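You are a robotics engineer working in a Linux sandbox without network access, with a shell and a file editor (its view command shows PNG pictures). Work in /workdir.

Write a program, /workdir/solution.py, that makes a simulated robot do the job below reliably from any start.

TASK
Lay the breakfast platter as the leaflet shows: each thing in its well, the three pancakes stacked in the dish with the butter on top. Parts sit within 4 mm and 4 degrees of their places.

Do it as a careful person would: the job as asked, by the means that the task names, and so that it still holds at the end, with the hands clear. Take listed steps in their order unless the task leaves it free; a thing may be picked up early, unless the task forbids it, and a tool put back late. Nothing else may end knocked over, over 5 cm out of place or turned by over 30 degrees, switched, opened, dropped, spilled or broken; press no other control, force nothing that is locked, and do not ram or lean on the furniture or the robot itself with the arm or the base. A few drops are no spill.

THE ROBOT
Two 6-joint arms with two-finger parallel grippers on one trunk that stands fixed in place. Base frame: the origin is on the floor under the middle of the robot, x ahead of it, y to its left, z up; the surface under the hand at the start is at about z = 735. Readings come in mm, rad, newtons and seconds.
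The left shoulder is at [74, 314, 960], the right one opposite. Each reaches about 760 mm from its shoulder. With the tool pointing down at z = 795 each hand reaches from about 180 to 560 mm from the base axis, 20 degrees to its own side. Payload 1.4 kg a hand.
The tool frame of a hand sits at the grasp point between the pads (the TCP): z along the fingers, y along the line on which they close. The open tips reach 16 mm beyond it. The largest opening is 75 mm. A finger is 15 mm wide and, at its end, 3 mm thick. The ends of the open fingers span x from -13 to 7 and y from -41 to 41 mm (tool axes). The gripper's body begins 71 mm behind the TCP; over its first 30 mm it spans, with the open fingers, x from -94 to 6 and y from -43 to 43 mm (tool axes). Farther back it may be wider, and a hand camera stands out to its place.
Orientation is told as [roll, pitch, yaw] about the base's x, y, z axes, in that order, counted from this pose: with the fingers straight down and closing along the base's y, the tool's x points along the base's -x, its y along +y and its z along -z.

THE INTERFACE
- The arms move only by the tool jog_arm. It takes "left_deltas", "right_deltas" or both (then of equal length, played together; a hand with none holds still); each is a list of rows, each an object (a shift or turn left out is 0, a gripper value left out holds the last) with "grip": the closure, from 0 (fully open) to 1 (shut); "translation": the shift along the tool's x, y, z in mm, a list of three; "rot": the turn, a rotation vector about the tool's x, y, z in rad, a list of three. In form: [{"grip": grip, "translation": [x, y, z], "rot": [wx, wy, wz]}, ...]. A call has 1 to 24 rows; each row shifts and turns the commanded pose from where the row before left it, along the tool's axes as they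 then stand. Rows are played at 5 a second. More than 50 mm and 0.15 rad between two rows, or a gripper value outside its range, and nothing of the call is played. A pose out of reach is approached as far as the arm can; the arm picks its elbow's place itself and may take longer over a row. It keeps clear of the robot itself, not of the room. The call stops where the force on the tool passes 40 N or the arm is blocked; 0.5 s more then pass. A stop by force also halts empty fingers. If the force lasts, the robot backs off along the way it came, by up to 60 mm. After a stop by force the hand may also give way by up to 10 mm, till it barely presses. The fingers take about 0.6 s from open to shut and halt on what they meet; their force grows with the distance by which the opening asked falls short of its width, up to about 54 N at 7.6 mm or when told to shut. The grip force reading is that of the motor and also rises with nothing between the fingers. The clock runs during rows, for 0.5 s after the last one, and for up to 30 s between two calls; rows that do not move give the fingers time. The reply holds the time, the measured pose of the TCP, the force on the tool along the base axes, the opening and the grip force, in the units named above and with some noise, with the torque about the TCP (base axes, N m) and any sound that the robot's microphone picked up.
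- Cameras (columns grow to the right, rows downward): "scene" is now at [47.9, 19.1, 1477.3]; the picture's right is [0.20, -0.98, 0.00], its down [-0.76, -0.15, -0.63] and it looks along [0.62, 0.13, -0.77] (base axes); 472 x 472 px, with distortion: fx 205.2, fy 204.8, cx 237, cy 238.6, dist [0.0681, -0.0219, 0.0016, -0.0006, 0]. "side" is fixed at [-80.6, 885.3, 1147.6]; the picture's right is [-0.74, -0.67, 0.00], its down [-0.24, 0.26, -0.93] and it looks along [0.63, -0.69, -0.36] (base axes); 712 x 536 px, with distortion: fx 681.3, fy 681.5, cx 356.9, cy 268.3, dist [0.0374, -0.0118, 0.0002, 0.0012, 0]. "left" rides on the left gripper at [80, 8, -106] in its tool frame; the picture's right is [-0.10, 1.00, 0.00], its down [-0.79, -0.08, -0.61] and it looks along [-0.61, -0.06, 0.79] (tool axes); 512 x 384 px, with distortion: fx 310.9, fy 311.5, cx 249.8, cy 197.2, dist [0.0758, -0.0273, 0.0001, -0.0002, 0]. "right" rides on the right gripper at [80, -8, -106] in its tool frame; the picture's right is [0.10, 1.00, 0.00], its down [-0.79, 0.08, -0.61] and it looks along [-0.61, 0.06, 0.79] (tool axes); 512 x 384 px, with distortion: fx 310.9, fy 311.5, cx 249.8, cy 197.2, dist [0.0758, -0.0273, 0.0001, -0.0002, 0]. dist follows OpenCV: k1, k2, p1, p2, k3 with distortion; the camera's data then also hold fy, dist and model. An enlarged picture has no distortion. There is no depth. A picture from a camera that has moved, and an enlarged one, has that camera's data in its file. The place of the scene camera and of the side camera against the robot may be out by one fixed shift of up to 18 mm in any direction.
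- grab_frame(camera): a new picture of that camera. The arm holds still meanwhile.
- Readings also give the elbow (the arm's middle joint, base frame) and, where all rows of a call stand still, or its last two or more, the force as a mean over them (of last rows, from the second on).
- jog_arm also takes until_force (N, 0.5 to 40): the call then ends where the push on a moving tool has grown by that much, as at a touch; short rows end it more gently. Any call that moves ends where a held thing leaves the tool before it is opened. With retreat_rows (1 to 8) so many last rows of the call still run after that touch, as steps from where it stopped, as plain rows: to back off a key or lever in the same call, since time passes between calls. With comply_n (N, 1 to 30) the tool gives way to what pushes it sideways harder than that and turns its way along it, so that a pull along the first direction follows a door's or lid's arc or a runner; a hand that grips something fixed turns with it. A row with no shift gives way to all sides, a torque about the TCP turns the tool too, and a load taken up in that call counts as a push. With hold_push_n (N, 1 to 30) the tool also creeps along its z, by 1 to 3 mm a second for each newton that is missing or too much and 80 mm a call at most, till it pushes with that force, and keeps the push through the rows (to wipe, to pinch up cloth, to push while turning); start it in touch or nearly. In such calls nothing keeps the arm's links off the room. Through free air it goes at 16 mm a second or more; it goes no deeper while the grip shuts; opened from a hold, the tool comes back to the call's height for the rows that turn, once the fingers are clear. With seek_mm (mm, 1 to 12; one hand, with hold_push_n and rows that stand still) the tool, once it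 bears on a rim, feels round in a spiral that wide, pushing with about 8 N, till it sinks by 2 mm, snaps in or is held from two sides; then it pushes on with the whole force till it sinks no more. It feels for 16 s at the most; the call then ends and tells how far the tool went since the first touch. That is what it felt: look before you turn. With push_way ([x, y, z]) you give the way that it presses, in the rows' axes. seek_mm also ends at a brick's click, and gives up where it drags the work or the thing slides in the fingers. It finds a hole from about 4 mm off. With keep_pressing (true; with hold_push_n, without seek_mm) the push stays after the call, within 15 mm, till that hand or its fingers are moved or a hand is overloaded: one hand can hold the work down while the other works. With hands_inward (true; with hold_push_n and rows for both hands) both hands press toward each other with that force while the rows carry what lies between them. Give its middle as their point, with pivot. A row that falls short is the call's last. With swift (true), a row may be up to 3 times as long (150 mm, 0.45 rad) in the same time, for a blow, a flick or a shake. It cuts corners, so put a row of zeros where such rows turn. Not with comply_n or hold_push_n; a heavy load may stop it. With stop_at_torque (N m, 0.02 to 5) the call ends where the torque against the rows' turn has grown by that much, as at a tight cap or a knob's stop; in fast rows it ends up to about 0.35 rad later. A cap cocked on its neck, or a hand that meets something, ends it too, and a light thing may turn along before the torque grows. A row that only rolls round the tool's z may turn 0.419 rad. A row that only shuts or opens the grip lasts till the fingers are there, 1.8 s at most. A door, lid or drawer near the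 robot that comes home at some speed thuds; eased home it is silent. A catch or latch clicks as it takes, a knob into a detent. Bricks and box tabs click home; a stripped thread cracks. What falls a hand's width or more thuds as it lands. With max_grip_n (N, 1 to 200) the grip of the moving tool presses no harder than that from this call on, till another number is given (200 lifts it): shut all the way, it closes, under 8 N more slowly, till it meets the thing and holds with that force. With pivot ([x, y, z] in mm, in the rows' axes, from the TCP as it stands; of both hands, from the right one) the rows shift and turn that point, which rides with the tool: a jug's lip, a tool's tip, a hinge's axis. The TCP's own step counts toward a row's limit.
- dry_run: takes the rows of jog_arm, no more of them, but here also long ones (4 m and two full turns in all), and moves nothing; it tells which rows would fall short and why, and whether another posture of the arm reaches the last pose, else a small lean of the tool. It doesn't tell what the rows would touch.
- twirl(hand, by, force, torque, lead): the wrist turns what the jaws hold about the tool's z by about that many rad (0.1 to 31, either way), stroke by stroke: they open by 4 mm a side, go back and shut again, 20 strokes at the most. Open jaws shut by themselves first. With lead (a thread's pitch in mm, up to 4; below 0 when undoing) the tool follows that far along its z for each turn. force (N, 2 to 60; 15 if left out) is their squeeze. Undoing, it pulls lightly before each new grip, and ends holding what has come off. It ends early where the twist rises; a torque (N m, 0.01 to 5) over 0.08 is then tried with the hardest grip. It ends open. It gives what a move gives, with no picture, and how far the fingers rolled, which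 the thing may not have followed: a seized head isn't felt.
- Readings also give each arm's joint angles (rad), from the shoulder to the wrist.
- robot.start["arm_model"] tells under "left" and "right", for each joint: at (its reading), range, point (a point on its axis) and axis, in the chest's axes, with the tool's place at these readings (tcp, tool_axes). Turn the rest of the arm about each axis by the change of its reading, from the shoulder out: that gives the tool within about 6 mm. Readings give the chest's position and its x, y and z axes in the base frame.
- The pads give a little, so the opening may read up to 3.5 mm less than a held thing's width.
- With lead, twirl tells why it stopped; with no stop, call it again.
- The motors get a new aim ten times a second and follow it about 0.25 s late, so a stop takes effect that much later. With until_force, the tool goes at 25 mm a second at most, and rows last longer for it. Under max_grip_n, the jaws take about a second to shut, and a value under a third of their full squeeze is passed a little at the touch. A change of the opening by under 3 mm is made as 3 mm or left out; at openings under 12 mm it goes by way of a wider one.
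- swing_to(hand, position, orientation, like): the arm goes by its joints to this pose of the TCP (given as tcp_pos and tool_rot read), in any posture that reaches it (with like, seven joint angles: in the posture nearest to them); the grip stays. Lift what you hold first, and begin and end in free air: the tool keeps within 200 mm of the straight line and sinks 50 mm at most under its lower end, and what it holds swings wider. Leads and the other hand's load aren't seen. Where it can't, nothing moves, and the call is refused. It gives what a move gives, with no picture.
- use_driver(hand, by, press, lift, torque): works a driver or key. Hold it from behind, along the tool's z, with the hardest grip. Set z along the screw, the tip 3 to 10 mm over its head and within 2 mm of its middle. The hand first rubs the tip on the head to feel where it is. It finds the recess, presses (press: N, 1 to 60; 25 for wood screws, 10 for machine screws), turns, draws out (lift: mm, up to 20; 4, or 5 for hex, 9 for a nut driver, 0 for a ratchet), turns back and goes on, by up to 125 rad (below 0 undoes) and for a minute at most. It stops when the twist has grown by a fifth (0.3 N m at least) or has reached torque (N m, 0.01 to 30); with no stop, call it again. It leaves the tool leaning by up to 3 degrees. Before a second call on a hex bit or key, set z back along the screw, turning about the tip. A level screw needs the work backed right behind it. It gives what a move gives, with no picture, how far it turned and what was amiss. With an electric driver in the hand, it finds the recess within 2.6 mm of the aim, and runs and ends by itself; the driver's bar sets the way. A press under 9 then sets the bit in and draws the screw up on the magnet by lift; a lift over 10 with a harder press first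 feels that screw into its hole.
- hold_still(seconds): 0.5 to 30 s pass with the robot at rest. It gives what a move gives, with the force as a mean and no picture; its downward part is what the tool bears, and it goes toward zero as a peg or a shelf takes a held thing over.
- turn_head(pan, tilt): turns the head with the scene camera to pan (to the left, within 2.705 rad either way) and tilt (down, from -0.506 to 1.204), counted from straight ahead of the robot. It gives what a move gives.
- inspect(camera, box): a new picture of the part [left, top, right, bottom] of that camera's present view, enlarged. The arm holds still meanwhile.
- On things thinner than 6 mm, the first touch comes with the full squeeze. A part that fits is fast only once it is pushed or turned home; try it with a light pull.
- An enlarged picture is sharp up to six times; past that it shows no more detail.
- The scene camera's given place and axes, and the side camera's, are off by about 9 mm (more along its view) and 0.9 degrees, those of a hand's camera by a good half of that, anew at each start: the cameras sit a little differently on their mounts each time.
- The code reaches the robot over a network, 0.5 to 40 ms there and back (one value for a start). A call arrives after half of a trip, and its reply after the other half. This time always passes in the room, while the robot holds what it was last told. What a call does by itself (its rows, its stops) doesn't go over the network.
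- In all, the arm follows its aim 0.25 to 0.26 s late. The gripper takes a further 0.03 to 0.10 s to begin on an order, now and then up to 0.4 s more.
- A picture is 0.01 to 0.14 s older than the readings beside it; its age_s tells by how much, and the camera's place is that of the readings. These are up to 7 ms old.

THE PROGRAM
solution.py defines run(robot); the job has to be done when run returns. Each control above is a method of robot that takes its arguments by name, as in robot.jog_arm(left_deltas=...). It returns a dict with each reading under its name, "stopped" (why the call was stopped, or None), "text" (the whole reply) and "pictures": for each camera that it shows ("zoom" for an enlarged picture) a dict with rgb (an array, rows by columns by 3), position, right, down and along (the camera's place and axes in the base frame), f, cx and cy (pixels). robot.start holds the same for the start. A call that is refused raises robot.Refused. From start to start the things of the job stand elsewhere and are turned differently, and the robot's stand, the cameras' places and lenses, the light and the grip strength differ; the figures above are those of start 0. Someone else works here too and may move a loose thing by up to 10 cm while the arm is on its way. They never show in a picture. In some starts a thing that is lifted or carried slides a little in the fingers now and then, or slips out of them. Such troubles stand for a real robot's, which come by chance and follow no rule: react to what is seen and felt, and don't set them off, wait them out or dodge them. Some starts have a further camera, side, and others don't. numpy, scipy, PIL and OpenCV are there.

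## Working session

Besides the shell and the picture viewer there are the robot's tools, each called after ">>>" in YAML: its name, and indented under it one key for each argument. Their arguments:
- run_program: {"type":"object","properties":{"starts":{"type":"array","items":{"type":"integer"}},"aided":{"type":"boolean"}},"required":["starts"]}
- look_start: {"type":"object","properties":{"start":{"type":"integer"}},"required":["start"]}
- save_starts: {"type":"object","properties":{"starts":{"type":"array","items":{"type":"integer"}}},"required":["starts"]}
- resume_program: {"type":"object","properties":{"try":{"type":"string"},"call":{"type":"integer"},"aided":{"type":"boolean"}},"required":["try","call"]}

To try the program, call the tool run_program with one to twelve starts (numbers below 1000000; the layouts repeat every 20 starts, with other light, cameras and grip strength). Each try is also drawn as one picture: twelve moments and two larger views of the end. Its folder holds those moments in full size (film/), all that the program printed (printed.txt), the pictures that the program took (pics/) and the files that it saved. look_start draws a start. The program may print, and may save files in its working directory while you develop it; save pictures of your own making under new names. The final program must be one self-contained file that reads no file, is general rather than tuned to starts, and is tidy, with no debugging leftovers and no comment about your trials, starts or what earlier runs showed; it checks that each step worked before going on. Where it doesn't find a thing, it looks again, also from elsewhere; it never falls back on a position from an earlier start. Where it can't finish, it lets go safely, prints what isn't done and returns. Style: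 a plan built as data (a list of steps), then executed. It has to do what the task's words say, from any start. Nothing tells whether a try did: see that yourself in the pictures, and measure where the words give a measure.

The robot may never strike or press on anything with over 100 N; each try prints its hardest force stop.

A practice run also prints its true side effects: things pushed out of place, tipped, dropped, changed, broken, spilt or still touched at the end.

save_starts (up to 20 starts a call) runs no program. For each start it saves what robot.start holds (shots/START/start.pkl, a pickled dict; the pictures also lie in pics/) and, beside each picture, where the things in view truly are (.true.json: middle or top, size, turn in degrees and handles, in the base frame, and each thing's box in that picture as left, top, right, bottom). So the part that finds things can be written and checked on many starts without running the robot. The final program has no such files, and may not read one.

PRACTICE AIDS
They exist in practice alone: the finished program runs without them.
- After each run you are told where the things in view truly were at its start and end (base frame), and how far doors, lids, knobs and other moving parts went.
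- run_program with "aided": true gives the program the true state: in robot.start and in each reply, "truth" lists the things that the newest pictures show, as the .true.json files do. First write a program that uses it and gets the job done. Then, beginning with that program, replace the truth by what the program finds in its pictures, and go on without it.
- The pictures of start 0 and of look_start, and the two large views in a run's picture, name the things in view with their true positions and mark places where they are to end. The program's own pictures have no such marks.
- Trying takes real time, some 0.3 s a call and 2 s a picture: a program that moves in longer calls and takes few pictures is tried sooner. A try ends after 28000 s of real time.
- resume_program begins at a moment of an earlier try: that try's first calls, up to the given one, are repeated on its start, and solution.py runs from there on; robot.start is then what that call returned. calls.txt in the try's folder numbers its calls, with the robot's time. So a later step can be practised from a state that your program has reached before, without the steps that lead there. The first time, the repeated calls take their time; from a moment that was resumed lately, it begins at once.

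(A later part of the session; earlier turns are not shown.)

```bash
cd /workdir/dev && python judge.py 029 2>&1 | cut -c1-260 | head -60; wc -l src/*.py; cat build.sh
```

```text
029_start64 620 OK fork 1.0 spoon 0.0 dish 1.5 napkin 2.1 pancake 1.0 eggcup 1.0 pot 1.4 cup 1.5 pancake 3.0 cruet 1.0 lid 1.4 egg 0.5/t3 pancake 1.0 cube 1.1/y1
029_start67 579 OK fork 2.8 spoon 2.0/y1 dish 1.1 napkin 2.9 pancake 0.0 eggcup 1.0 pot 1.4 cup 1.1/y1 pancake 1.4 cruet 1.0 lid 2.8 egg 1.1/t2 pancake 1.4 cube 1.5
029_start69 544 OK fork 2.2 spoon 0.7 dish 1.8 napkin 1.4 pancake 2.6 eggcup 1.7 pot 0.7 cup 2.2 pancake 0.7 cruet 1.3 lid 1.0 egg 1.8/t2 pancake 1.0 cube 1.1
029_start70 616 OK fork 2.2 spoon 2.2 dish 1.5 napkin 1.6/y-1 pancake 1.0 eggcup 0.0 pot 1.4 cup 1.5 pancake 1.0 cruet 1.4 lid 0.2 egg 0.5/t3 pancake 1.0 cube 2.9
029_start72 507 OK fork 1.0 spoon 1.4 dish 1.1 napkin 2.3 pancake 1.4 eggcup 1.4 pot 1.4 cup 1.5 pancake 1.0 cruet 1.4 lid 2.2 egg 1.5/t3 pancake 1.4 cube 1.1
029_start74 515 OK fork 1.4 spoon 1.0 dish 1.1 napkin 1.2 pancake 1.4 eggcup 1.0 pot 1.0 cup 1.1/y2 pancake 2.2 cruet 1.4 lid 2.0 egg 1.1/t1 pancake 0.0 cube 1.5
029_start75 537 OK fork 2.3 spoon 0.1 dish 1.3 napkin 2.0 pancake 1.1 eggcup 1.1 pot 1.9 cup 2.4/y1 pancake 1.1 cruet 1.6 lid 2.7 egg 1.2/t2 pancake 1.1 cube 0.7/y1
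029_start77 681 OK fork 2.0 spoon 1.4 dish 1.1 napkin 1.6/t1 pancake 1.4 eggcup 1.4 pot 1.0 cup 2.0 pancake 1.4 cruet 1.0 lid 2.0 egg 1.5 pancake 1.0 cube 1.1
   109 src/a_geometry.py
    78 src/b_shapes.py
    70 src/c_parts.py
   201 src/d_vision.py
   101 src/e_platter.py
   117 src/f_kinematics.py
   494 src/g_world.py
   117 src/h_hand.py
   235 src/i_planner.py
   227 src/j_arm.py
    41 src/k_plan.py
   579 src/l_job.py
  2369 total
#!/bin/bash
# usage: build.sh [extra.py]  -> dev/sol.py (library) and solution.py
cd /workdir/dev; cat src/*.py > sol.py; cat sol.py "$@" > ../solution.py
```

```bash
cd /workdir/dev && cat src/a_geometry.py src/b_shapes.py src/c_parts.py
```

```text
"""Lay the breakfast platter as its leaflet shows.

The platter serves as a calibration target for the head camera and for both arms. Each thing is
found by its colour, measured by fitting its outline, carried (by way of a resting place where one
grasp cannot do it), set down, and measured again. Lengths are in mm, angles in rad.
"""
import copy
from contextlib import suppress
from dataclasses import dataclass, field, replace
from functools import partial
from itertools import product

import cv2
import numpy as np
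from scipy.spatial.transform import Rotation

# ---------------------------------------------------------------- geometry

UP = np.array([0., 0., 1.])
DOWN = np.diag([-1., 1., -1.])      # tool axes with the fingers pointing down
DEG = np.pi / 180


class Trouble(Exception):
    """A step did not go as planned; the scene has to be looked at again."""


class Hopeless(Trouble):
    """Trying again at once would not help."""


def turn(vector):
    return cv2.Rodrigues(np.array(vector, float))[0]


def rot(axis, a):
    """The rotation about the x, y or z axis (0, 1, 2), for an angle or any array of them."""
    i, j = (axis + 1) % 3, (axis + 2) % 3
    R = np.zeros(np.shape(a) + (3, 3))
    R[..., axis, axis] = 1
    R[..., i, i] = R[..., j, j] = np.cos(a)
    R[..., j, i], R[..., i, j] = np.sin(a), -np.sin(a)
    return R


rot_x, rot_y, rot_z = (partial(rot, axis) for axis in range(3))


def turn_of(R):
    return Rotation.from_matrix(R[..., :3, :3]).as_rotvec()


def pose(R=np.eye(3), p=(0, 0, 0)):
    T = np.zeros(np.broadcast_shapes(np.shape(R)[:-2], np.shape(p)[:-1]) + (4, 4))
    T[..., :3, :3], T[..., :3, 3], T[..., 3, 3] = R, p, 1
    return T


def inverse(T):
    return pose(T[:3, :3].T, -T[:3, :3].T @ T[:3, 3])


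def apply(T, points):
    return points @ np.swapaxes(T[..., :3, :3], -1, -2) + (T[:3, 3] if T.ndim == 2 else T[..., None, :3, 3])


def shifted(T, by):
    T = T.copy()
    T[..., :3, 3] += by
    return T


def twisted(T, x, about):
    """T moved by x[:3] and turned by x[3:] about a point, along the world's axes."""
    R = turn(x[3:])
    return pose(R, about - R @ about + x[:3]) @ T


def twist_between(A, B, about):
    """The x for which twisted(A, x, about) is B."""
    D = B @ inverse(A)
    return np.r_[apply(D, about) - about, turn_of(D)]


def unit(v):
    return v / (np.linalg.norm(v, axis=-1, keepdims=True) + 1e-12)


def aligning(a, b):
    """The smallest rotation that takes direction a to direction b."""
    axis = np.cross(a, b)
    return turn(unit(axis + (1e-9, 0, 0)) * np.arctan2(np.linalg.norm(axis), np.dot(a, b)))


def angle_between(A, B):
    return np.arccos(np.clip(((A[..., :3, :3] * B[..., :3, :3]).sum((-1, -2)) - 1) / 2, -1, 1))


def heading(T):
    return np.arctan2(T[1, 0], T[0, 0])


def wrap(a, period=2 * np.pi):
    return (a + period / 2) % period - period / 2


def around(n):
    return np.arange(n) * 2 * np.pi / n


# ---------------------------------------------------------------- shapes of the things

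def lathe(profile, sides=40):
    """Rings and their colours for a turned part; profile rows are (radius, z, colour up to the next row)."""
    a = around(sides)
    return ([np.c_[r * np.cos(a), r * np.sin(a), z + 0 * a] for r, z, _ in profile], [row[2] for row in profile])


def bar(x0, x1, width, z0, z1, colour, bevel=0., y=0.):
    """Rings for a bar along x with rounded edges."""
    a = np.repeat(around(4), 3) + np.tile([0, np.pi / 4, np.pi / 2], 4)
    corner = np.sign(np.repeat(np.c_[np.cos(around(4) + .8), np.sin(around(4) + .8)], 3, 0))
    half, bevel = np.array([width, z1 - z0]) / 2, max(bevel, .05)

    def ring(x, radius, scale=1):
        return np.c_[x + 0 * a, (corner * (half - bevel) + radius * np.c_[np.cos(a), np.sin(a)]) * scale + (y, (z0 + z1) / 2)]
    rings = [ring(x0, 0, 0), ring(x0, .01), ring(x0 + .3 * bevel, .7 * bevel), ring(x0 + bevel, bevel),
             ring(x1 - bevel, bevel), ring(x1 - .3 * bevel, .7 * bevel), ring(x1, .01), ring(x1, 0, 0)]
    return rings, [colour] * 8


def ellipsoid(centre, radii, colour):
    rings, colours = lathe([(np.sin(a), -np.cos(a), colour) for a in np.linspace(0, np.pi, 9)], 20)
    return [ring * radii + centre for ring in rings], colours


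def tube(path, radius, colour):
    """Rings for a round rod along a path of (x, z) points."""
    path = np.insert(np.array(path, float), 1, 0, axis=1)
    normals = np.cross((0, 1, 0), unit(np.gradient(path, axis=0)))
    a = around(8)[:, None]
    return [p + radius * (np.cos(a) * n + np.sin(a) * (0, 1, 0)) for p, n in zip(path, normals)], [colour] * len(path)


class Shape:
    """A coloured triangle mesh with its origin half way up, and the edges that show in a picture."""

    def __init__(self, *parts, creases=()):
        vertices, faces, colours = [], [], []
        for rings, ring_colours in parts:
            n, first = len(rings[0]), len(vertices)
            vertices += list(np.vstack(rings))
            for i, colour in enumerate(ring_colours[:-1]):
                for j in range(n):
                    a, b = first + i * n + j, first + i * n + (j + 1) % n
                    faces += [(a, b, b + n), (a, b + n, a + n)]
                    colours += [colour] * 2
        V = np.array(vertices)
        self.height = np.ptp(V[:, 2])
        self.vertices = V = V - UP * (V[:, 2].min() + self.height / 2)
        self.radius = np.linalg.norm(V, axis=1).max()
        self.rough = None       # a stand-in without the fine parts that could mislead a fit from afar
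        faces = np.array(faces)
        normals = np.cross(V[faces[:, 1]] - V[faces[:, 0]], V[faces[:, 2]] - V[faces[:, 0]])
        area = np.linalg.norm(normals, axis=1) / 2
        real = area > 1e-7
        self.faces, self.normals, self.colours, area = faces[real], unit(normals[real]), np.array(colours)[real], area[real]
        sides = {}
        for f, face in enumerate(self.faces.tolist()):
            for k in range(3):
                sides.setdefault(tuple(sorted((face[k], face[k - 1]))), []).append(f)
        table = np.array([edge + tuple(pair) for edge, pair in sides.items() if len(pair) == 2])
        self.edges, self.beside = table[:, :2], table[:, 2:]
        ring_of = self.edges // len(parts[0][0][0])
        self.creased = (ring_of[:, 0] == ring_of[:, 1]) & np.isin(ring_of[:, 0], creases)
        count = int(min(area.sum(), 40000))
        picked = np.searchsorted(np.cumsum(area), (np.arange(count) + .5) * area.sum() / count)
        rng = np.random.default_rng(0)
        self.point_face = picked = rng.permutation(picked)
        self.points = np.einsum('nk,nkd->nd', rng.dirichlet((1, 1, 1), count), V[self.faces[picked]])

    def squeezed(self, direction, factor):
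        """A copy that is scaled along one direction."""
        S, shape = np.eye(3) + (factor - 1) * np.outer(direction, direction), copy.copy(self)
        shape.vertices, shape.points, shape.normals = self.vertices @ S, self.points @ S, unit(self.normals @ np.linalg.inv(S))
        return shape


PROFILES = {
    'dish': [(0, 0, 'blue'), (54, 0, 'blue'), (54, 4.2, 'blue'), (64, 7.8, 'blue'), (66.1, 26, 'blue'), (64.8, 27, 'blue'), (62.5, 26, 'blue'), (60.6, 9.9, 'blue'), (53, 6, 'blue'), (0, 6, '')],
    'pancake': [(0, 0, 'crust'), (25.1, 0, 'crumb'), (27.6, 2.8, 'crumb'), (28.2, 7, 'crumb'), (28, 17, 'crumb'), (26.9, 21.5, 'crumb'), (25.6, 24, 'crust'), (0, 24, '')],
    'egg cup': [(0, 0, 'white'), (20, 0, 'white'), (20, 4.4, 'white'), (10.6, 10, 'white'), (10, 15.6, 'white'), (17.1, 25, 'white'), (21.1, 36.8, 'white'), (20, 38, 'white'), (17.8, 38, 'white'), (14, 26.5, 'white'), (0, 22, '')],
    'egg': [(21 * np.sin(a) * (1 + .21 * np.cos(a) - .03 * np.cos(a) ** 3), 27.1 * (1 - np.cos(a)), 'shell') for a in np.linspace(0, np.pi, 19)],
    'cup': [(0, 0, 'blue'), (23.8, 0, 'blue'), (24, 4, 'blue'), (27.8, 9.9, 'blue'), (29.5, 57.8, 'blue'), (28.4, 58.8, 'blue'), (26.9, 57.8, 'blue'), (25, 9, 'blue'), (0, 9, '')],
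    'cruet': [(0, 0, 'amber'), (20, 0, 'amber'), (20.9, 1, 'amber'), (20.8, 43.7, 'amber'), (17.9, 53, 'amber'), (13.7, 57.7, 'amber'), (8.7, 62.1, 'amber'), (8.8, 75.8, 'amber'), (9.9, 78, 'amber'), (7.1, 78, 'cork'), (8.6, 90, 'cork'), (0, 90, '')],
    'pot': [(0, 0, 'white'), (22, 0, 'white'), (23, 1.4, 'white'), (22.9, 39.9, 'white'), (19.4, 39.7, 'white'), (19.5, 29.8, 'jam'), (0, 29.8, '')],
    'lid': [(0, 0, 'white'), (17.7, 0, 'white'), (18, 6, 'white'), (24, 6, 'white'), (24.1, 8.8, 'white'), (5.4, 13.5, 'red'), (6.9, 19.6, 'red'), (7.4, 24.3, 'red'), (4.2, 27, 'red'), (0, 27, '')],
    'napkin': [(0, 0, 'red'), (15.45, 0, 'red'), (15.45, 55.4, 'band'), (16.3, 55.7, 'band'), (16.3, 74.3, 'band'), (15.45, 74.6, 'red'), (15.45, 130, 'red'), (0, 130, '')],
    'ring': [(0, 0, 'green'), (15, 0, 'green'), (18, 14, 'green'), (15.5, 14, 'green'), (13, 3, 'green'), (0, 3, '')],
}
CREASES = {'dish': (4, 6, 7), 'pancake': (1, 6), 'egg cup': (8, 9), 'cup': (4, 6), 'pot': (3, 4, 5), 'napkin': (3, 4), 'cruet': (9,), 'ring': (3,)}
EXTRA = {'cup': [tube([(29, 48.7), (38, 48.8), (44.1, 46.1), (45.9, 39.1), (45, 29.2), (41.7, 23.9), (35.9, 22), (28, 19.9)], 2.9, 'blue')]}
def make(name, profile=None):
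    return Shape(lathe(profile or PROFILES[name]), *EXTRA.get(name, ()), creases=CREASES.get(name, ()))
SHAPES = {name: make(name) for name in PROFILES}
SHAPES['bare cup'] = Shape(lathe(PROFILES['cup']), creases=CREASES['cup'])
SHAPES['butter'] = Shape(bar(-11.1, 11.1, 22.2, 0, 15.2, 'butter', 1.5))
HANDLE = bar(-75.5, 8, 19.2, 0, 15.8, 'handle', 3.3), bar(8, 32, 5.6, 6.4, 9.4, 'steel')
FORK_ROOT, TINES = bar(32.2, 44.2, 19.4, 6.4, 9.4, 'steel'), [bar(44.2, 76, 2.8, 6.4, 9.4, 'steel', y=y) for y in (-8.3, -2.75, 2.75, 8.3)]
SHAPES['fork'] = Shape(*HANDLE, FORK_ROOT, *TINES)
SHAPES['fork'].rough = Shape(*HANDLE, FORK_ROOT)
SHAPES['spoon'] = Shape(*HANDLE, ellipsoid((53.1, 0, 9), (23.1, 14.1, 4.8), 'steel'))

# Lightness, pinkness and yellowness against those of the platter's wood, and how much each varies.
COLOURS = {
    'wood': ((-.05, 0, -.01), (.3, .035, .08)), 'green': ((.19, -.16, -.35), (.35, .035, .05)),
    'amber': ((-.45, .01, .26), (.3, .08, .2)), 'band': ((.2, .01, -.35), (.25, .04, .05)),
    'blue': ((-.25, -.04, -.7), (.6, .06, .12)), 'butter': ((.28, -.15, -.09), (.3, .045, .1)),
    'cork': ((.14, -.045, -.1), (.3, .035, .07)), 'crumb': ((.1, -.08, -.13), (.28, .05, .1)),
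    'crust': ((-.09, .07, .155), (.2, .05, .09)), 'handle': ((-.5, .06, -.22), (.25, .05, .07)),
    'jam': ((-.85, .6, -.11), (.35, .22, .13)), 'red': ((-.32, .41, -.13), (.28, .14, .13)),
    'shell': ((0, .015, .015), (.28, .03, .08)), 'steel': ((.2, .02, -.455), (.45, .035, .07)),
    'white': ((.28, .02, -.45), (.3, .035, .06)),
}


def tilts(*rings):
    """Rotations that lean the z axis; each ring is (degrees, number of directions)."""
    return [turn(deg * DEG * np.array([np.cos(a), np.sin(a), 0])) for deg, n in rings for a in around(n)]


def spun(rotations, n, period=2 * np.pi):
    return [rot_z(a) @ R for a in np.arange(n) * period / n for R in rotations]


STANDING, TOPPLED = tilts((0, 1), (20, 6)), tilts((45, 8), (70, 12), (95, 14), (120, 10), (155, 6), (180, 1))
FLAT = [np.eye(3)]
ROLLED = [rot_x(a) for a in around(4)[1:]]
# Turns about a thing's own axes that change its outline little, and the faces that it can rest on.
LOOKALIKES = {'egg': tilts((40, 6), (80, 8), (130, 6), (180, 1)), 'butter': tilts((18, 6))}
BOXES = ('butter', 'fork', 'spoon')
# For each kind: the colour that it is sought by, its likely attitudes, and the less likely ones.
LOOKS = {
    'dish': ('blue', tilts((0, 1), (10, 6)), tilts((20, 8), (40, 8))),
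    'cup': ('blue', spun(FLAT, 18), spun([R @ rot_z(a) for R in (rot_x(.35), rot_x(np.pi / 2)) for a in around(6)], 10)),
    'napkin': ('red', spun([rot_y(np.pi / 2)], 24, np.pi), spun([rot_y(1.35)], 36) + FLAT),
    'pot': ('jam', STANDING, TOPPLED),
    'lid': ('red', STANDING, TOPPLED),
    'egg cup': ('white', STANDING, TOPPLED),
    'pancake': ('crust', STANDING, tilts((45, 8), (90, 12))),
    'butter': ('butter', spun(FLAT, 6, np.pi / 2), [T @ R for T in tilts((25, 6)) for R in spun(FLAT, 4, np.pi / 2)] + spun([rot_x(np.pi / 2)], 8, np.pi)),
    'spoon': ('handle', spun(FLAT, 48), spun(ROLLED[:1], 48)),
    'fork': ('handle', spun(FLAT, 48), spun(ROLLED[:1], 48)),
    'cruet': ('amber', STANDING + tilts((90, 24)), tilts((45, 10), (75, 18))),
    'egg': ('shell', tilts((0, 1), (45, 5), (95, 8)), tilts((135, 5), (180, 1))),
}
```

```bash
cd /workdir/dev && cat src/d_vision.py src/e_platter.py src/f_kinematics.py
```

```text
# ---------------------------------------------------------------- pictures and outline fitting

TONE_AXES = np.array([[.3, .55, .15], [.7, -1.3, .6], [.5, .5, -1]], np.float32).T     # lightness, pinkness, yellowness
CONTRAST = np.array([1, 2, 1.8], np.float32)                                           # their weights in an edge
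LIGHTER, STEELIER = np.array([(1, 0, 0), (.6, 1.4, -1.4)], np.float32)                 # two ways in which a tone can change


def sample(image, uv):
    flat = uv.astype(np.float32).reshape(len(uv), -1, 2)
    values = cv2.remap(image, flat[..., 0], flat[..., 1], cv2.INTER_LINEAR, borderMode=cv2.BORDER_REPLICATE)
    return values.reshape(uv.shape[:-1] + image.shape[2:])


class View:
    """A picture with its lens. `told` is the camera's pose as read, `pose` the best estimate of it."""

    def __init__(self, picture, camera):
        self.camera, self.rgb = camera, picture['rgb']
        self.focal = np.array([picture['f'], picture.get('fy', picture['f'])], float)
        self.centre = np.array([picture['cx'], picture['cy']], float)
        self.lens = np.array(picture['dist'], float) if picture.get('dist') is not None else None
        self.size = np.array(self.rgb.shape[1::-1])
        u, _, vt = np.linalg.svd(np.stack([picture['right'], picture['down'], picture['along']], 1))
        self.told = self.pose = pose(u @ vt, picture['position'])
        self.slack = 1.         # how far the whole view may be off
        self.blockers = []      # triangles that hide what lies behind them
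        self.taken = None       # pixels whose edges belong to something else
        log = np.log(cv2.GaussianBlur(self.rgb.astype(np.float32), (0, 0), .7) + 10)
        self.tone = log @ TONE_AXES

    def project(self, points):
        d = (points - self.pose[:3, 3]) @ self.pose[:3, :3]
        x = np.clip(d[..., :2] / np.maximum(d[..., 2:], 1e-3), -3, 3)
        if self.lens is not None:
            k1, k2, p1, p2 = self.lens[:4]
            a, b = x[..., 0], x[..., 1]
            r2 = np.minimum(a * a + b * b, 2.5)
            g = 1 + k1 * r2 + k2 * r2 * r2
            x = np.stack([a * g + 2 * p1 * a * b + p2 * (r2 + 2 * a * a), b * g + p1 * (r2 + 2 * b * b) + 2 * p2 * a * b], -1)
        return x * self.focal + self.centre

    def rays(self, uv):
        x = (np.asarray(uv, float) - self.centre) / self.focal
        if self.lens is not None:
            x = cv2.undistortPoints(x.reshape(-1, 1, 2), np.eye(3), self.lens).reshape(x.shape)
        return np.concatenate([x, np.ones(x.shape[:-1] + (1,))], -1) @ self.pose[:3, :3].T

    def on_plane(self, uv, z):
        d = self.rays(uv)
        return self.pose[:3, 3] + d * (z - self.pose[2, 3]) / np.minimum(d[..., 2:], -1e-3)

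    def mm_per_pixel(self, points):
        return np.maximum((points - self.pose[:3, 3]) @ self.pose[:3, 2], 20) / self.focal[0]

    def contains(self, uv, margin=3):
        return ((uv > margin) & (uv < self.size - 1 - margin)).all(-1)

    def sees(self, points, triangles=(), skin=1.):
        """Which points lie in the picture with no triangle in front of them."""
        seen = self.contains(self.project(points))
        seen[seen] = unhidden(self.pose[:3, 3], points[seen], triangles, skin)
        return seen


def unhidden(eye, points, triangles, skin=1.):
    """Which points have no triangle more than `skin` mm in front of them."""
    seen, d = np.ones(len(points), bool), (points - eye).astype(np.float32)
    reach = 1 - skin / np.linalg.norm(d, axis=1, keepdims=True)
    for corners in triangles:
        a, b, c = (corners - eye).astype(np.float32).transpose(1, 0, 2)
        ab, bc, ca = np.cross(a, b), np.cross(b, c), np.cross(c, a)
        volume = (a * bc).sum(1)
        front, todo = volume < 0, np.flatnonzero(seen)
        u, v, w = d[todo] @ ab[front].T, d[todo] @ bc[front].T, d[todo] @ ca[front].T
        seen[todo] = ~((u <= 0) & (v <= 0) & (w <= 0) & ((u + v + w) * reach[todo] < volume[front])).any(1)
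    return seen


def outline(shape, T, view, hiding=(), count=160):
    """Points on the shape's visible edges, their directions, their keys (see find_edges), and the share of all that is in sight."""
    eye = apply(inverse(T), view.pose[:3, 3])
    facing = (((eye - shape.vertices[shape.faces[:, 0]]) * shape.normals).sum(1) > 0)[shape.beside]
    chosen = np.flatnonzero((facing[:, 0] != facing[:, 1]) | (shape.creased & facing[:, 0]))
    a, b = shape.vertices[shape.edges[chosen]].transpose(1, 0, 2)
    length = np.linalg.norm(np.cross(b - a, unit(a - eye)), axis=1)
    run = np.cumsum(length)
    at = (np.arange(count) + .5) * run[-1] / count
    k = np.searchsorted(run, at)
    t, face = (run[k] - at) / length[k], shape.beside[chosen[k], 0]
    points, along = apply(T, b[k] + t[:, None] * (a - b)[k]), unit((b - a)[k]) @ T[:3, :3].T
    across = unit(np.cross(along, points - view.pose[:3, 3]))
    inward = np.sign(((apply(T, shape.vertices[shape.faces[face]].mean(1)) - points) * across).sum(1))
    keys = np.outer(inward * (shape.colours[face] == 'steel'), STEELIER)
    own = [apply(T, shape.vertices)[shape.faces]]
    seen = view.sees(points + .1 * across, own, 2.5) | view.sees(points - .1 * across, own, 2.5)
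    in_picture = view.contains(view.project(points))
    whole = seen.sum() + .8 * (~in_picture).sum()
    seen[seen] = view.sees(points[seen], hiding)
    return points[seen], along[seen], keys[seen], seen.sum() / max(whole, 1)


def find_edges(view, points, along, keys, reach):
    """Search across each model edge for the picture's edge, within about `reach` mm.

    Returns the direction of the search, how far the edge lies that way, and its strength.
    A key tells how the tone has to change in that direction; where it is zero, any change will do.
    """
    across = unit(np.cross(along, points - view.pose[:3, 3]))
    uv = view.project(points)
    step = view.project(points + .1 * across) - uv
    scale = np.linalg.norm(step, axis=1) / .1 + 1e-6
    tangent = unit(view.project(points + .1 * along) - uv)
    span = np.maximum(reach * scale, 1.5)
    pitch = np.maximum(span / 12, .5)
    s = np.arange(-16, 17) * pitch[:, None]
    line = uv[:, None] + s[..., None] * unit(step)[:, None]
    profile = sum(sample(view.tone, line + k * tangent[:, None]) for k in (-1.5, 0, 1.5)) / 3
    change, s, keyed = profile[:, 2:] - profile[:, :-2], s[:, 1:-1], keys.any(1)
    strength = np.where(keyed[:, None], (change * keys[:, None]).sum(-1), np.linalg.norm(change * CONTRAST, axis=-1))
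    peak = np.pad((strength[:, 1:-1] >= strength[:, :-2]) & (strength[:, 1:-1] > strength[:, 2:]), ((0, 0), (1, 1)))
    merit = peak * np.sqrt(np.maximum(strength, 0)) * np.exp(-.5 * (s / span[:, None]) ** 2)
    i, k = np.arange(len(uv)), np.clip(merit.argmax(1), 1, s.shape[1] - 2)
    a, b, c = strength[i, k - 1], strength[i, k], strength[i, k + 1]
    offset = s[i, k] + pitch * np.clip(.5 * (a - c) / np.minimum(a - 2 * b + c, -1e-6), -1, 1)
    uv = uv + offset[:, None] * unit(step)
    found = (merit.max(1) > 0) & view.contains(uv)
    if view.taken is not None:
        found &= keyed | (sample(view.taken, uv) == 0)
    return across, offset / scale, np.maximum(b, 0) * found


def clearness(strength):
    return np.clip((strength - .012) / .04, 0, 1)


@dataclass
class Fit:
    pose: np.ndarray
    information: np.ndarray     # inverse covariance of a twist about the pose's origin
    match: list                 # for each view, the share of the edges in sight that were found
    sight: list                 # for each view, the share of the edges that are in sight
    closeness: float            # 1 if every edge lies exactly on the picture's
    contrast: float             # how strong the picture's edges are where the model's lie
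    colour: float = 0.          # of a thing: how well its colours agree, 0 to 1
    grade: float = 0.           # of a thing: outline and colours together, 0 to 1

    @property
    def merit(self):
        return self.grade + .5 * self.closeness


def fit_edges(T, views, edges_of, reaches, prior=None):
    """Move T until the model's edges lie on those of the pictures.

    edges_of(T, view, reach) gives (points, directions, keys, share in sight);
    prior(T) gives weighted rows (A, b) of further equations A x = b for the twist x.
    """
    shifts = np.zeros((len(views), 3))
    for reach in reaches:
        about, terms, sight = T[:3, 3], [], []
        for view, shift in zip(views, shifts):
            points, along, keys, share = edges_of(shifted(T, shift), view, reach)
            sight.append(share)
            if len(points) < 6:
                terms.append((np.zeros((1, 6)), np.zeros(1), np.zeros(1), np.ones(1)))
                continue
            across, offset, strength = find_edges(view, points, along, keys, reach)
            J = np.c_[across, np.cross(points - shift - about, across)]
            terms.append((J, offset + across @ shift, strength, view.mm_per_pixel(points)))
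        A, b = prior(T) if prior else (np.zeros((0, 6)), np.zeros(0))
        x = np.zeros(6)
        for softness in (1, .5, .3, .3):
            H, g, parts = A.T @ A + np.diag([.003] * 3 + [4.] * 3), A.T @ b, []
            for view, shift, (J, offset, strength, pixel) in zip(views, shifts, terms):
                miss = (offset - J @ x - J[:, :3] @ shift) / (softness * reach + .3 * pixel)
                weighted = J.T * (clearness(strength) / (1 + miss ** 2) ** 2 / (.3 + .1 * reach + pixel) ** 2)
                Hv, gv = weighted @ J, weighted @ offset
                K = np.linalg.inv(Hv[:3, :3] + np.eye(3) / view.slack ** 2 * (len(views) > 1 or prior is not None or 1e6))
                H, g = H + Hv - Hv[:, :3] @ K @ Hv[:3], g + gv - Hv[:, :3] @ K @ gv[:3]
                parts.append((K, Hv, gv))
            x = np.linalg.solve(H, g)
            shifts = np.array([K @ (gv[:3] - Hv[:3] @ x) for K, Hv, gv in parts])
        T = twisted(T, x, about)
    misses = [(np.abs(offset - J @ x - J[:, :3] @ shift) / (.45 + .7 * pixel), strength)
              for shift, (J, offset, strength, pixel) in zip(shifts, terms)]
    match = [np.mean(clearness(strength) * (miss < 1)) for miss, strength in misses]
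    closeness = np.mean([np.mean(clearness(strength) / (1 + 16 * miss ** 2)) for miss, strength in misses])
    contrast = np.mean([np.mean(np.sqrt(strength) * np.exp(-1.5 * miss ** 2)) for miss, strength in misses])
    return Fit(T, H, match, sight, closeness, contrast)


def best_of(fits):
    return max(fits, key=lambda fit: fit.merit)


def pull_toward(T, goal, mm, rad):
    """Equations that keep T near a goal."""
    weights = np.repeat([1 / mm, 1 / rad], 3)
    return np.diag(weights), weights * twist_between(T, goal, T[:3, 3])


# ---------------------------------------------------------------- the platter

TABLE, BOARD_TOP, PLATTER_TOP, WELL_DEPTH = 735., 743., 750., 5.
PLATTER_HALF, BOARD_HALF = np.array([115., 180.]), np.array([165., 120.])
ROUND_WELLS = {'dish': (-40, 0, 56), 'pot': (74, 40, 24), 'cruet': (74, -42, 22),
               'egg cup': (62, -135, 21), 'cup': (-62, -140, 25)}                                  # x, y, radius
SLOTS = {'napkin': (-20, 146, 67, 14), 'fork': (-28, 93, 78, 11.5), 'spoon': (-28, -88, 78, 11.5)}  # x, y, half sizes


def rectangle_edges(x, y, a, b, corner, step=7):
    """Points along a rectangle's sides, and the outward normals there."""
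    u, v = (np.linspace(corner - half, half - corner, max(3, int(2 * (half - corner) / step))) for half in (a, b))
    rows = [(x + t, y + s * b, 0, s) for t in u for s in (-1, 1)] + [(x + s * a, y + t, s, 0) for t in v for s in (-1, 1)]
    return np.array(rows, float)


def platter_edges():
    """The edges of the platter's top, and the direction of the darker side of each."""
    rows = [rectangle_edges(0, 0, *PLATTER_HALF, 22, 10)]
    rows += [rectangle_edges(*slot, 4) * (1, 1, -1, -1) for slot in SLOTS.values()]
    for x, y, r in ROUND_WELLS.values():
        a = around(int(r * 1.2))
        rows.append(np.c_[x + r * np.cos(a), y + r * np.sin(a), -np.cos(a), -np.sin(a)])
    rows = np.vstack(rows)
    return np.insert(rows[:, :2], 2, 0, axis=1), np.insert(rows[:, 2:], 2, 0, axis=1)


def rims():
    """The outlines of the wells and slots, as closed lines."""
    circle = rot_z(around(40))[..., 0]
    square = np.vstack([np.linspace((1, 1, 0), (-1, 1, 0), 8, False) @ rot_z(a).T for a in around(4)])
    return ([(x, y, 0) + r * circle for x, y, r in ROUND_WELLS.values()]
            + [(x, y, 0) + (a, b, 0) * square for x, y, a, b in SLOTS.values()])


PLATTER_EDGES, RIMS = platter_edges(), rims()


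def wooden(tone):
    return (tone[..., 1] > -.14) & (tone[..., 2] > .24)


def plan_view(view, image, z, centre, half, step):
    """The picture laid out on a level plane: rows along x, columns along y. Also tells which cells it covers."""
    x, y = (c + np.arange(-h, h + 1e-6, step) for c, h in zip(centre, half))
    points = np.stack(np.broadcast_arrays(x[:, None], y, z), -1)
    uv = view.project(points)
    return sample(image, uv), view.contains(uv), points


def search_platter(view, guess, spread, twist):
    """The level pose, within `spread` mm and `twist` rad of the guess, at which the platter's edges show best."""
    step, size = 2., 230
    tone, covered, _ = plan_view(view, view.tone, guess[2, 3], guess[:2, 3], (size + spread,) * 2, step)
    usable = cv2.erode((wooden(tone) & covered).astype(np.uint8), np.ones((3, 3)))
    slope = np.stack(np.gradient(tone[..., 0]), -1) * usable[..., None]
    steep = np.linalg.norm(slope, axis=-1, keepdims=True)
    slope = cv2.GaussianBlur(slope * np.clip((steep - .015) / .04, 0, 1) / (steep + 1e-6), (0, 0), 1.3)
    best = (-np.inf,)
    for yaw in heading(guess) + np.arange(-twist, twist + 1e-6, 1.5 * DEG):
        points, darker = (p @ rot_z(yaw).T for p in PLATTER_EDGES)
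        cells = np.round((points[:, :2] + size) / step).astype(int)
        template = np.zeros((int(2 * size / step) + 1,) * 2 + (2,), np.float32)
        template[cells[:, 0], cells[:, 1]] = -darker[:, :2]
        _, score, _, (j, i) = cv2.minMaxLoc(cv2.matchTemplate(slope.astype(np.float32), template, cv2.TM_CCORR))
        if score > best[0]:
            best = (score, pose(rot_z(yaw), guess[:3, 3] + (i * step - spread, j * step - spread, 0)))
    return best[1]


def fit_platter(view, T, reaches, hiding=(), prior=None):
    def edges_of(T, view, _):
        points, darker = apply(T, PLATTER_EDGES[0]), PLATTER_EDGES[1] @ T[:3, :3].T
        seen = view.sees(points, hiding)
        for side in (-2.5, 2.5):
            seen &= wooden(sample(view.tone, view.project(points + side * darker)))
        return points[seen], np.cross(T[:3, 2], darker[seen]), np.tile(LIGHTER, (seen.sum(), 1)), seen.mean()
    return fit_edges(T, [view], edges_of, reaches, prior)


def mosaic(tiles):
    """One large view from enlarged pictures that were all taken from the same place."""
    first = tiles[0]
    R = aligning(first.told[:3, 2], unit(sum(tile.rays(tile.size / 2) for tile in tiles))) @ first.told[:3, :3]
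    corners = np.vstack([tile.rays(np.array([(0, 0), (1, 0), (0, 1), (1, 1)]) * tile.size) for tile in tiles]) @ R
    focal = min(tile.focal[0] for tile in tiles)
    corners = corners[:, :2] / corners[:, 2:] * focal
    low, size = corners.min(0), np.ptp(corners, axis=0).astype(int)

    def strip(rows):
        points = first.told[:3, 3] + np.dstack(np.meshgrid(np.arange(size[0]) + low[0], rows + low[1], [focal])) @ R.T
        total, weight = 0, 1e-6
        for tile in tiles:
            uv = tile.project(points)
            inside = np.clip(np.minimum(uv, tile.size - 1 - uv).min(-1, keepdims=True), 0, 20)
            total, weight = total + inside * sample(tile.rgb, uv), weight + inside
        return (total / weight).astype(np.float32)
    rgb = np.vstack([strip(rows) for rows in np.array_split(np.arange(size[1]), 12)])
    return View(dict(rgb=rgb, f=focal, cx=-low[0], cy=-low[1], position=first.told[:3, 3],
                     right=R[:, 0], down=R[:, 1], along=R[:, 2]), first.camera)

# ---------------------------------------------------------------- the arms' geometry and its errors

SIDES = {'left': 1., 'right': -1.}
JOINT_RANGE = np.array([[-2.583, -1.536, .035, -1.536, .035, -2.059], [3.019, 2.059, 3.054, 1.536, 3.107, 2.059]])
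WRIST_TO_TCP = np.array([44, 0, 166.3])
UPPER_ARM, FOREARM = 264., np.hypot(245, 60)


def shoulder(hand):
    return np.array([60., 300 * SIDES[hand], 960])


def chain(hand, q):
    """The tool's pose, a point on each joint's axis, and each axis; for any array of joint angles."""
    s, q = SIDES[hand], np.moveaxis(q, -1, 0)
    R = rot_z(-s * q[0])
    points, axes = [shoulder(hand) + 0 * R[..., 2]], [-s * R[..., 2]]
    for offset, axis, joint in (((20, 0, 0), (0, 1, 0), rot_y(q[1])),
                                ((0, 0, 264), (0, 1, 0), rot_y(q[2] - np.pi / 2)),
                                ((245, 0, 60), (0, 1, 0), rot_y(q[3])),
                                ((74, 0, 0), (0, 0, s), rot_z(s * (q[4] - np.pi / 2))),
                                ((0, 0, 0), (-s, 0, 0), rot_x(-s * q[5]))):
        points.append(points[-1] + R @ offset)
        axes.append(R @ axis)
        R = R @ joint
    R = R @ rot_y(np.pi / 2)
    return pose(R, points[-1] + R @ WRIST_TO_TCP), np.stack(points, -2), np.stack(axes, -2)


def forward(hand, q):
    return chain(hand, q)[0]


def joints_for(hand, T):
    """Joint angles for any array of tool poses, and the reach that is left in mm."""
    s, R = SIDES[hand], T[..., :3, :3]
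    w = T[..., :3, 3] - R @ WRIST_TO_TCP - shoulder(hand)
    azimuth = np.arctan2(w[..., 1], w[..., 0])
    c, n = np.cos(azimuth)[..., None], np.sin(azimuth)[..., None]
    radial, lateral = c * R[..., 0, :] + n * R[..., 1, :], c * R[..., 1, :] - n * R[..., 0, :]
    pitch = np.pi / 2 + wrap(np.arctan2(-R[..., 2, 2], radial[..., 2]) - np.pi / 2)
    u, v = np.hypot(w[..., 0], w[..., 1]) - 20 - 74 * np.cos(pitch), w[..., 2] + 74 * np.sin(pitch)
    d = np.hypot(u, v)
    lift = np.arctan2(u, v) - np.arccos(np.clip((UPPER_ARM ** 2 + d ** 2 - FOREARM ** 2) / (2 * UPPER_ARM * d), -1, 1))
    elbow = np.arccos(np.clip((d ** 2 - UPPER_ARM ** 2 - FOREARM ** 2) / (2 * UPPER_ARM * FOREARM), -1, 1)) + np.arctan2(60, 245)
    q = np.stack([-s * azimuth, lift, elbow, pitch - lift - elbow + np.pi / 2,
                  s * np.arcsin(np.clip(lateral[..., 2], -1, 1)) + np.pi / 2,
                  -s * np.arctan2(lateral[..., 0], lateral[..., 1])], -1)
    return q, UPPER_ARM + FOREARM - d


def gravity_torque(hand, q):
    """What the arm's own weight asks of each joint, in N m."""
    T, pivots, axes = chain(hand, q)
    links = (pivots[..., 1:4, :] + pivots[..., 2:5, :]) / 2
    centres = np.concatenate([links, apply(T, np.array([(0, 0, 15), (10, 0, 70)]) - WRIST_TO_TCP)], -2)
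    weights = 9.81e-3 * np.triu(np.tile([1.4, 1., .45, .4, .6], (6, 1)), -1)
    moments = weights @ centres - weights.sum(1, keepdims=True) * pivots
    return (np.cross(moments, -UP) * axes).sum(-1)


class ArmModel:
    """Where a hand and its camera truly are, given the motors' readings; learnt from pictures of the platter.

    The parameters are, six each: the base's pose, the camera's mounting, and for each joint
    its zero, its give under the motor's torque and its play.
    """
    UNITS = np.array([[1, 1, 1, DEG, DEG, DEG]] * 2 + [[DEG] * 6] * 3)
    EXPECTED = UNITS * [[0, 0, 0, 0, -.7, 0], [0] * 6, [0] * 6, [.08, .043, .024, .33, .4, .36], [.12] * 6]
    SPREAD = UNITS * [[25, 25, 25, .4, .5, 1.5], [3.5, 3, 6, .45, .45, .45], [.6, .7, .7, 2, 2, 2],
                      [.04, .025, .03, .25, .25, .25], [.07] * 6]
    GAIN = np.array([80., 80, 80, 10, 10, 10])              # a motor's torque for each rad that it aims ahead
    TAKE_UP = np.array([.3, .3, .3, .1, .1, .1])            # the torque that takes up a joint's play

    def __init__(self, hand, mount):
        self.hand, self.told_mount, self.values, self.sightings = hand, mount, self.EXPECTED.copy(), []

    def base(self):
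        return twisted(np.eye(4), self.values[0], shoulder(self.hand))

    def mount(self):
        return self.told_mount @ pose(turn(self.values[1, 3:]), self.values[1, :3])

    def bend(self, q, drive=0.):
        zero, give, play = self.values[2:]
        torque = gravity_torque(self.hand, q) - self.GAIN * drive
        return zero + give * torque + play * np.tanh(torque / self.TAKE_UP)

    def tool(self, q, drive):
        """The tool's true pose at joint readings q, with the motors aiming `drive` beyond them."""
        return self.base() @ forward(self.hand, q + self.bend(q, drive))

    def readings_for(self, T, drive=0.):
        """The joint readings at which the tool truly has the pose T."""
        true = joints_for(self.hand, inverse(self.base()) @ T)[0]
        return true - self.bend(true - self.values[2], drive)

    def learn(self, q, drive, camera, information):
        """Take in one measured pose of the camera, with its information about a twist at the camera."""
        covariance = np.linalg.inv(information) + np.diag([.35] * 3 + [.07 * DEG] * 3) ** 2
        self.sightings.append((q, drive, camera, np.linalg.cholesky(np.linalg.inv(covariance)).T))
        q, drive, seen, weights = (np.array(column) for column in zip(*self.sightings))

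        def misses(z):
            self.values = self.EXPECTED + self.SPREAD * z.reshape(5, 6)
            T = self.tool(q, drive) @ self.mount()
            twists = np.c_[(T - seen)[:, :3, 3], turn_of(T[:, :3, :3] @ seen[:, :3, :3].transpose(0, 2, 1))]
            return np.einsum('nij,nj->ni', weights, twists)
        z, trust = ((self.values - self.EXPECTED) / self.SPREAD).ravel(), np.ones((len(q), 1))
        now = misses(z)
        J = np.stack([(misses(z + 1e-3 * e) - now) / 1e-3 for e in np.eye(30)], -1)
        for _ in range(4):
            A = (J * trust[..., None]).reshape(-1, 30)
            z = z - np.linalg.solve(A.T @ A + np.eye(30), A.T @ (now * trust).ravel() + z)
            now = misses(z)
            trust = 1 / np.sqrt(1 + (now ** 2).sum(1, keepdims=True) / 60)
```

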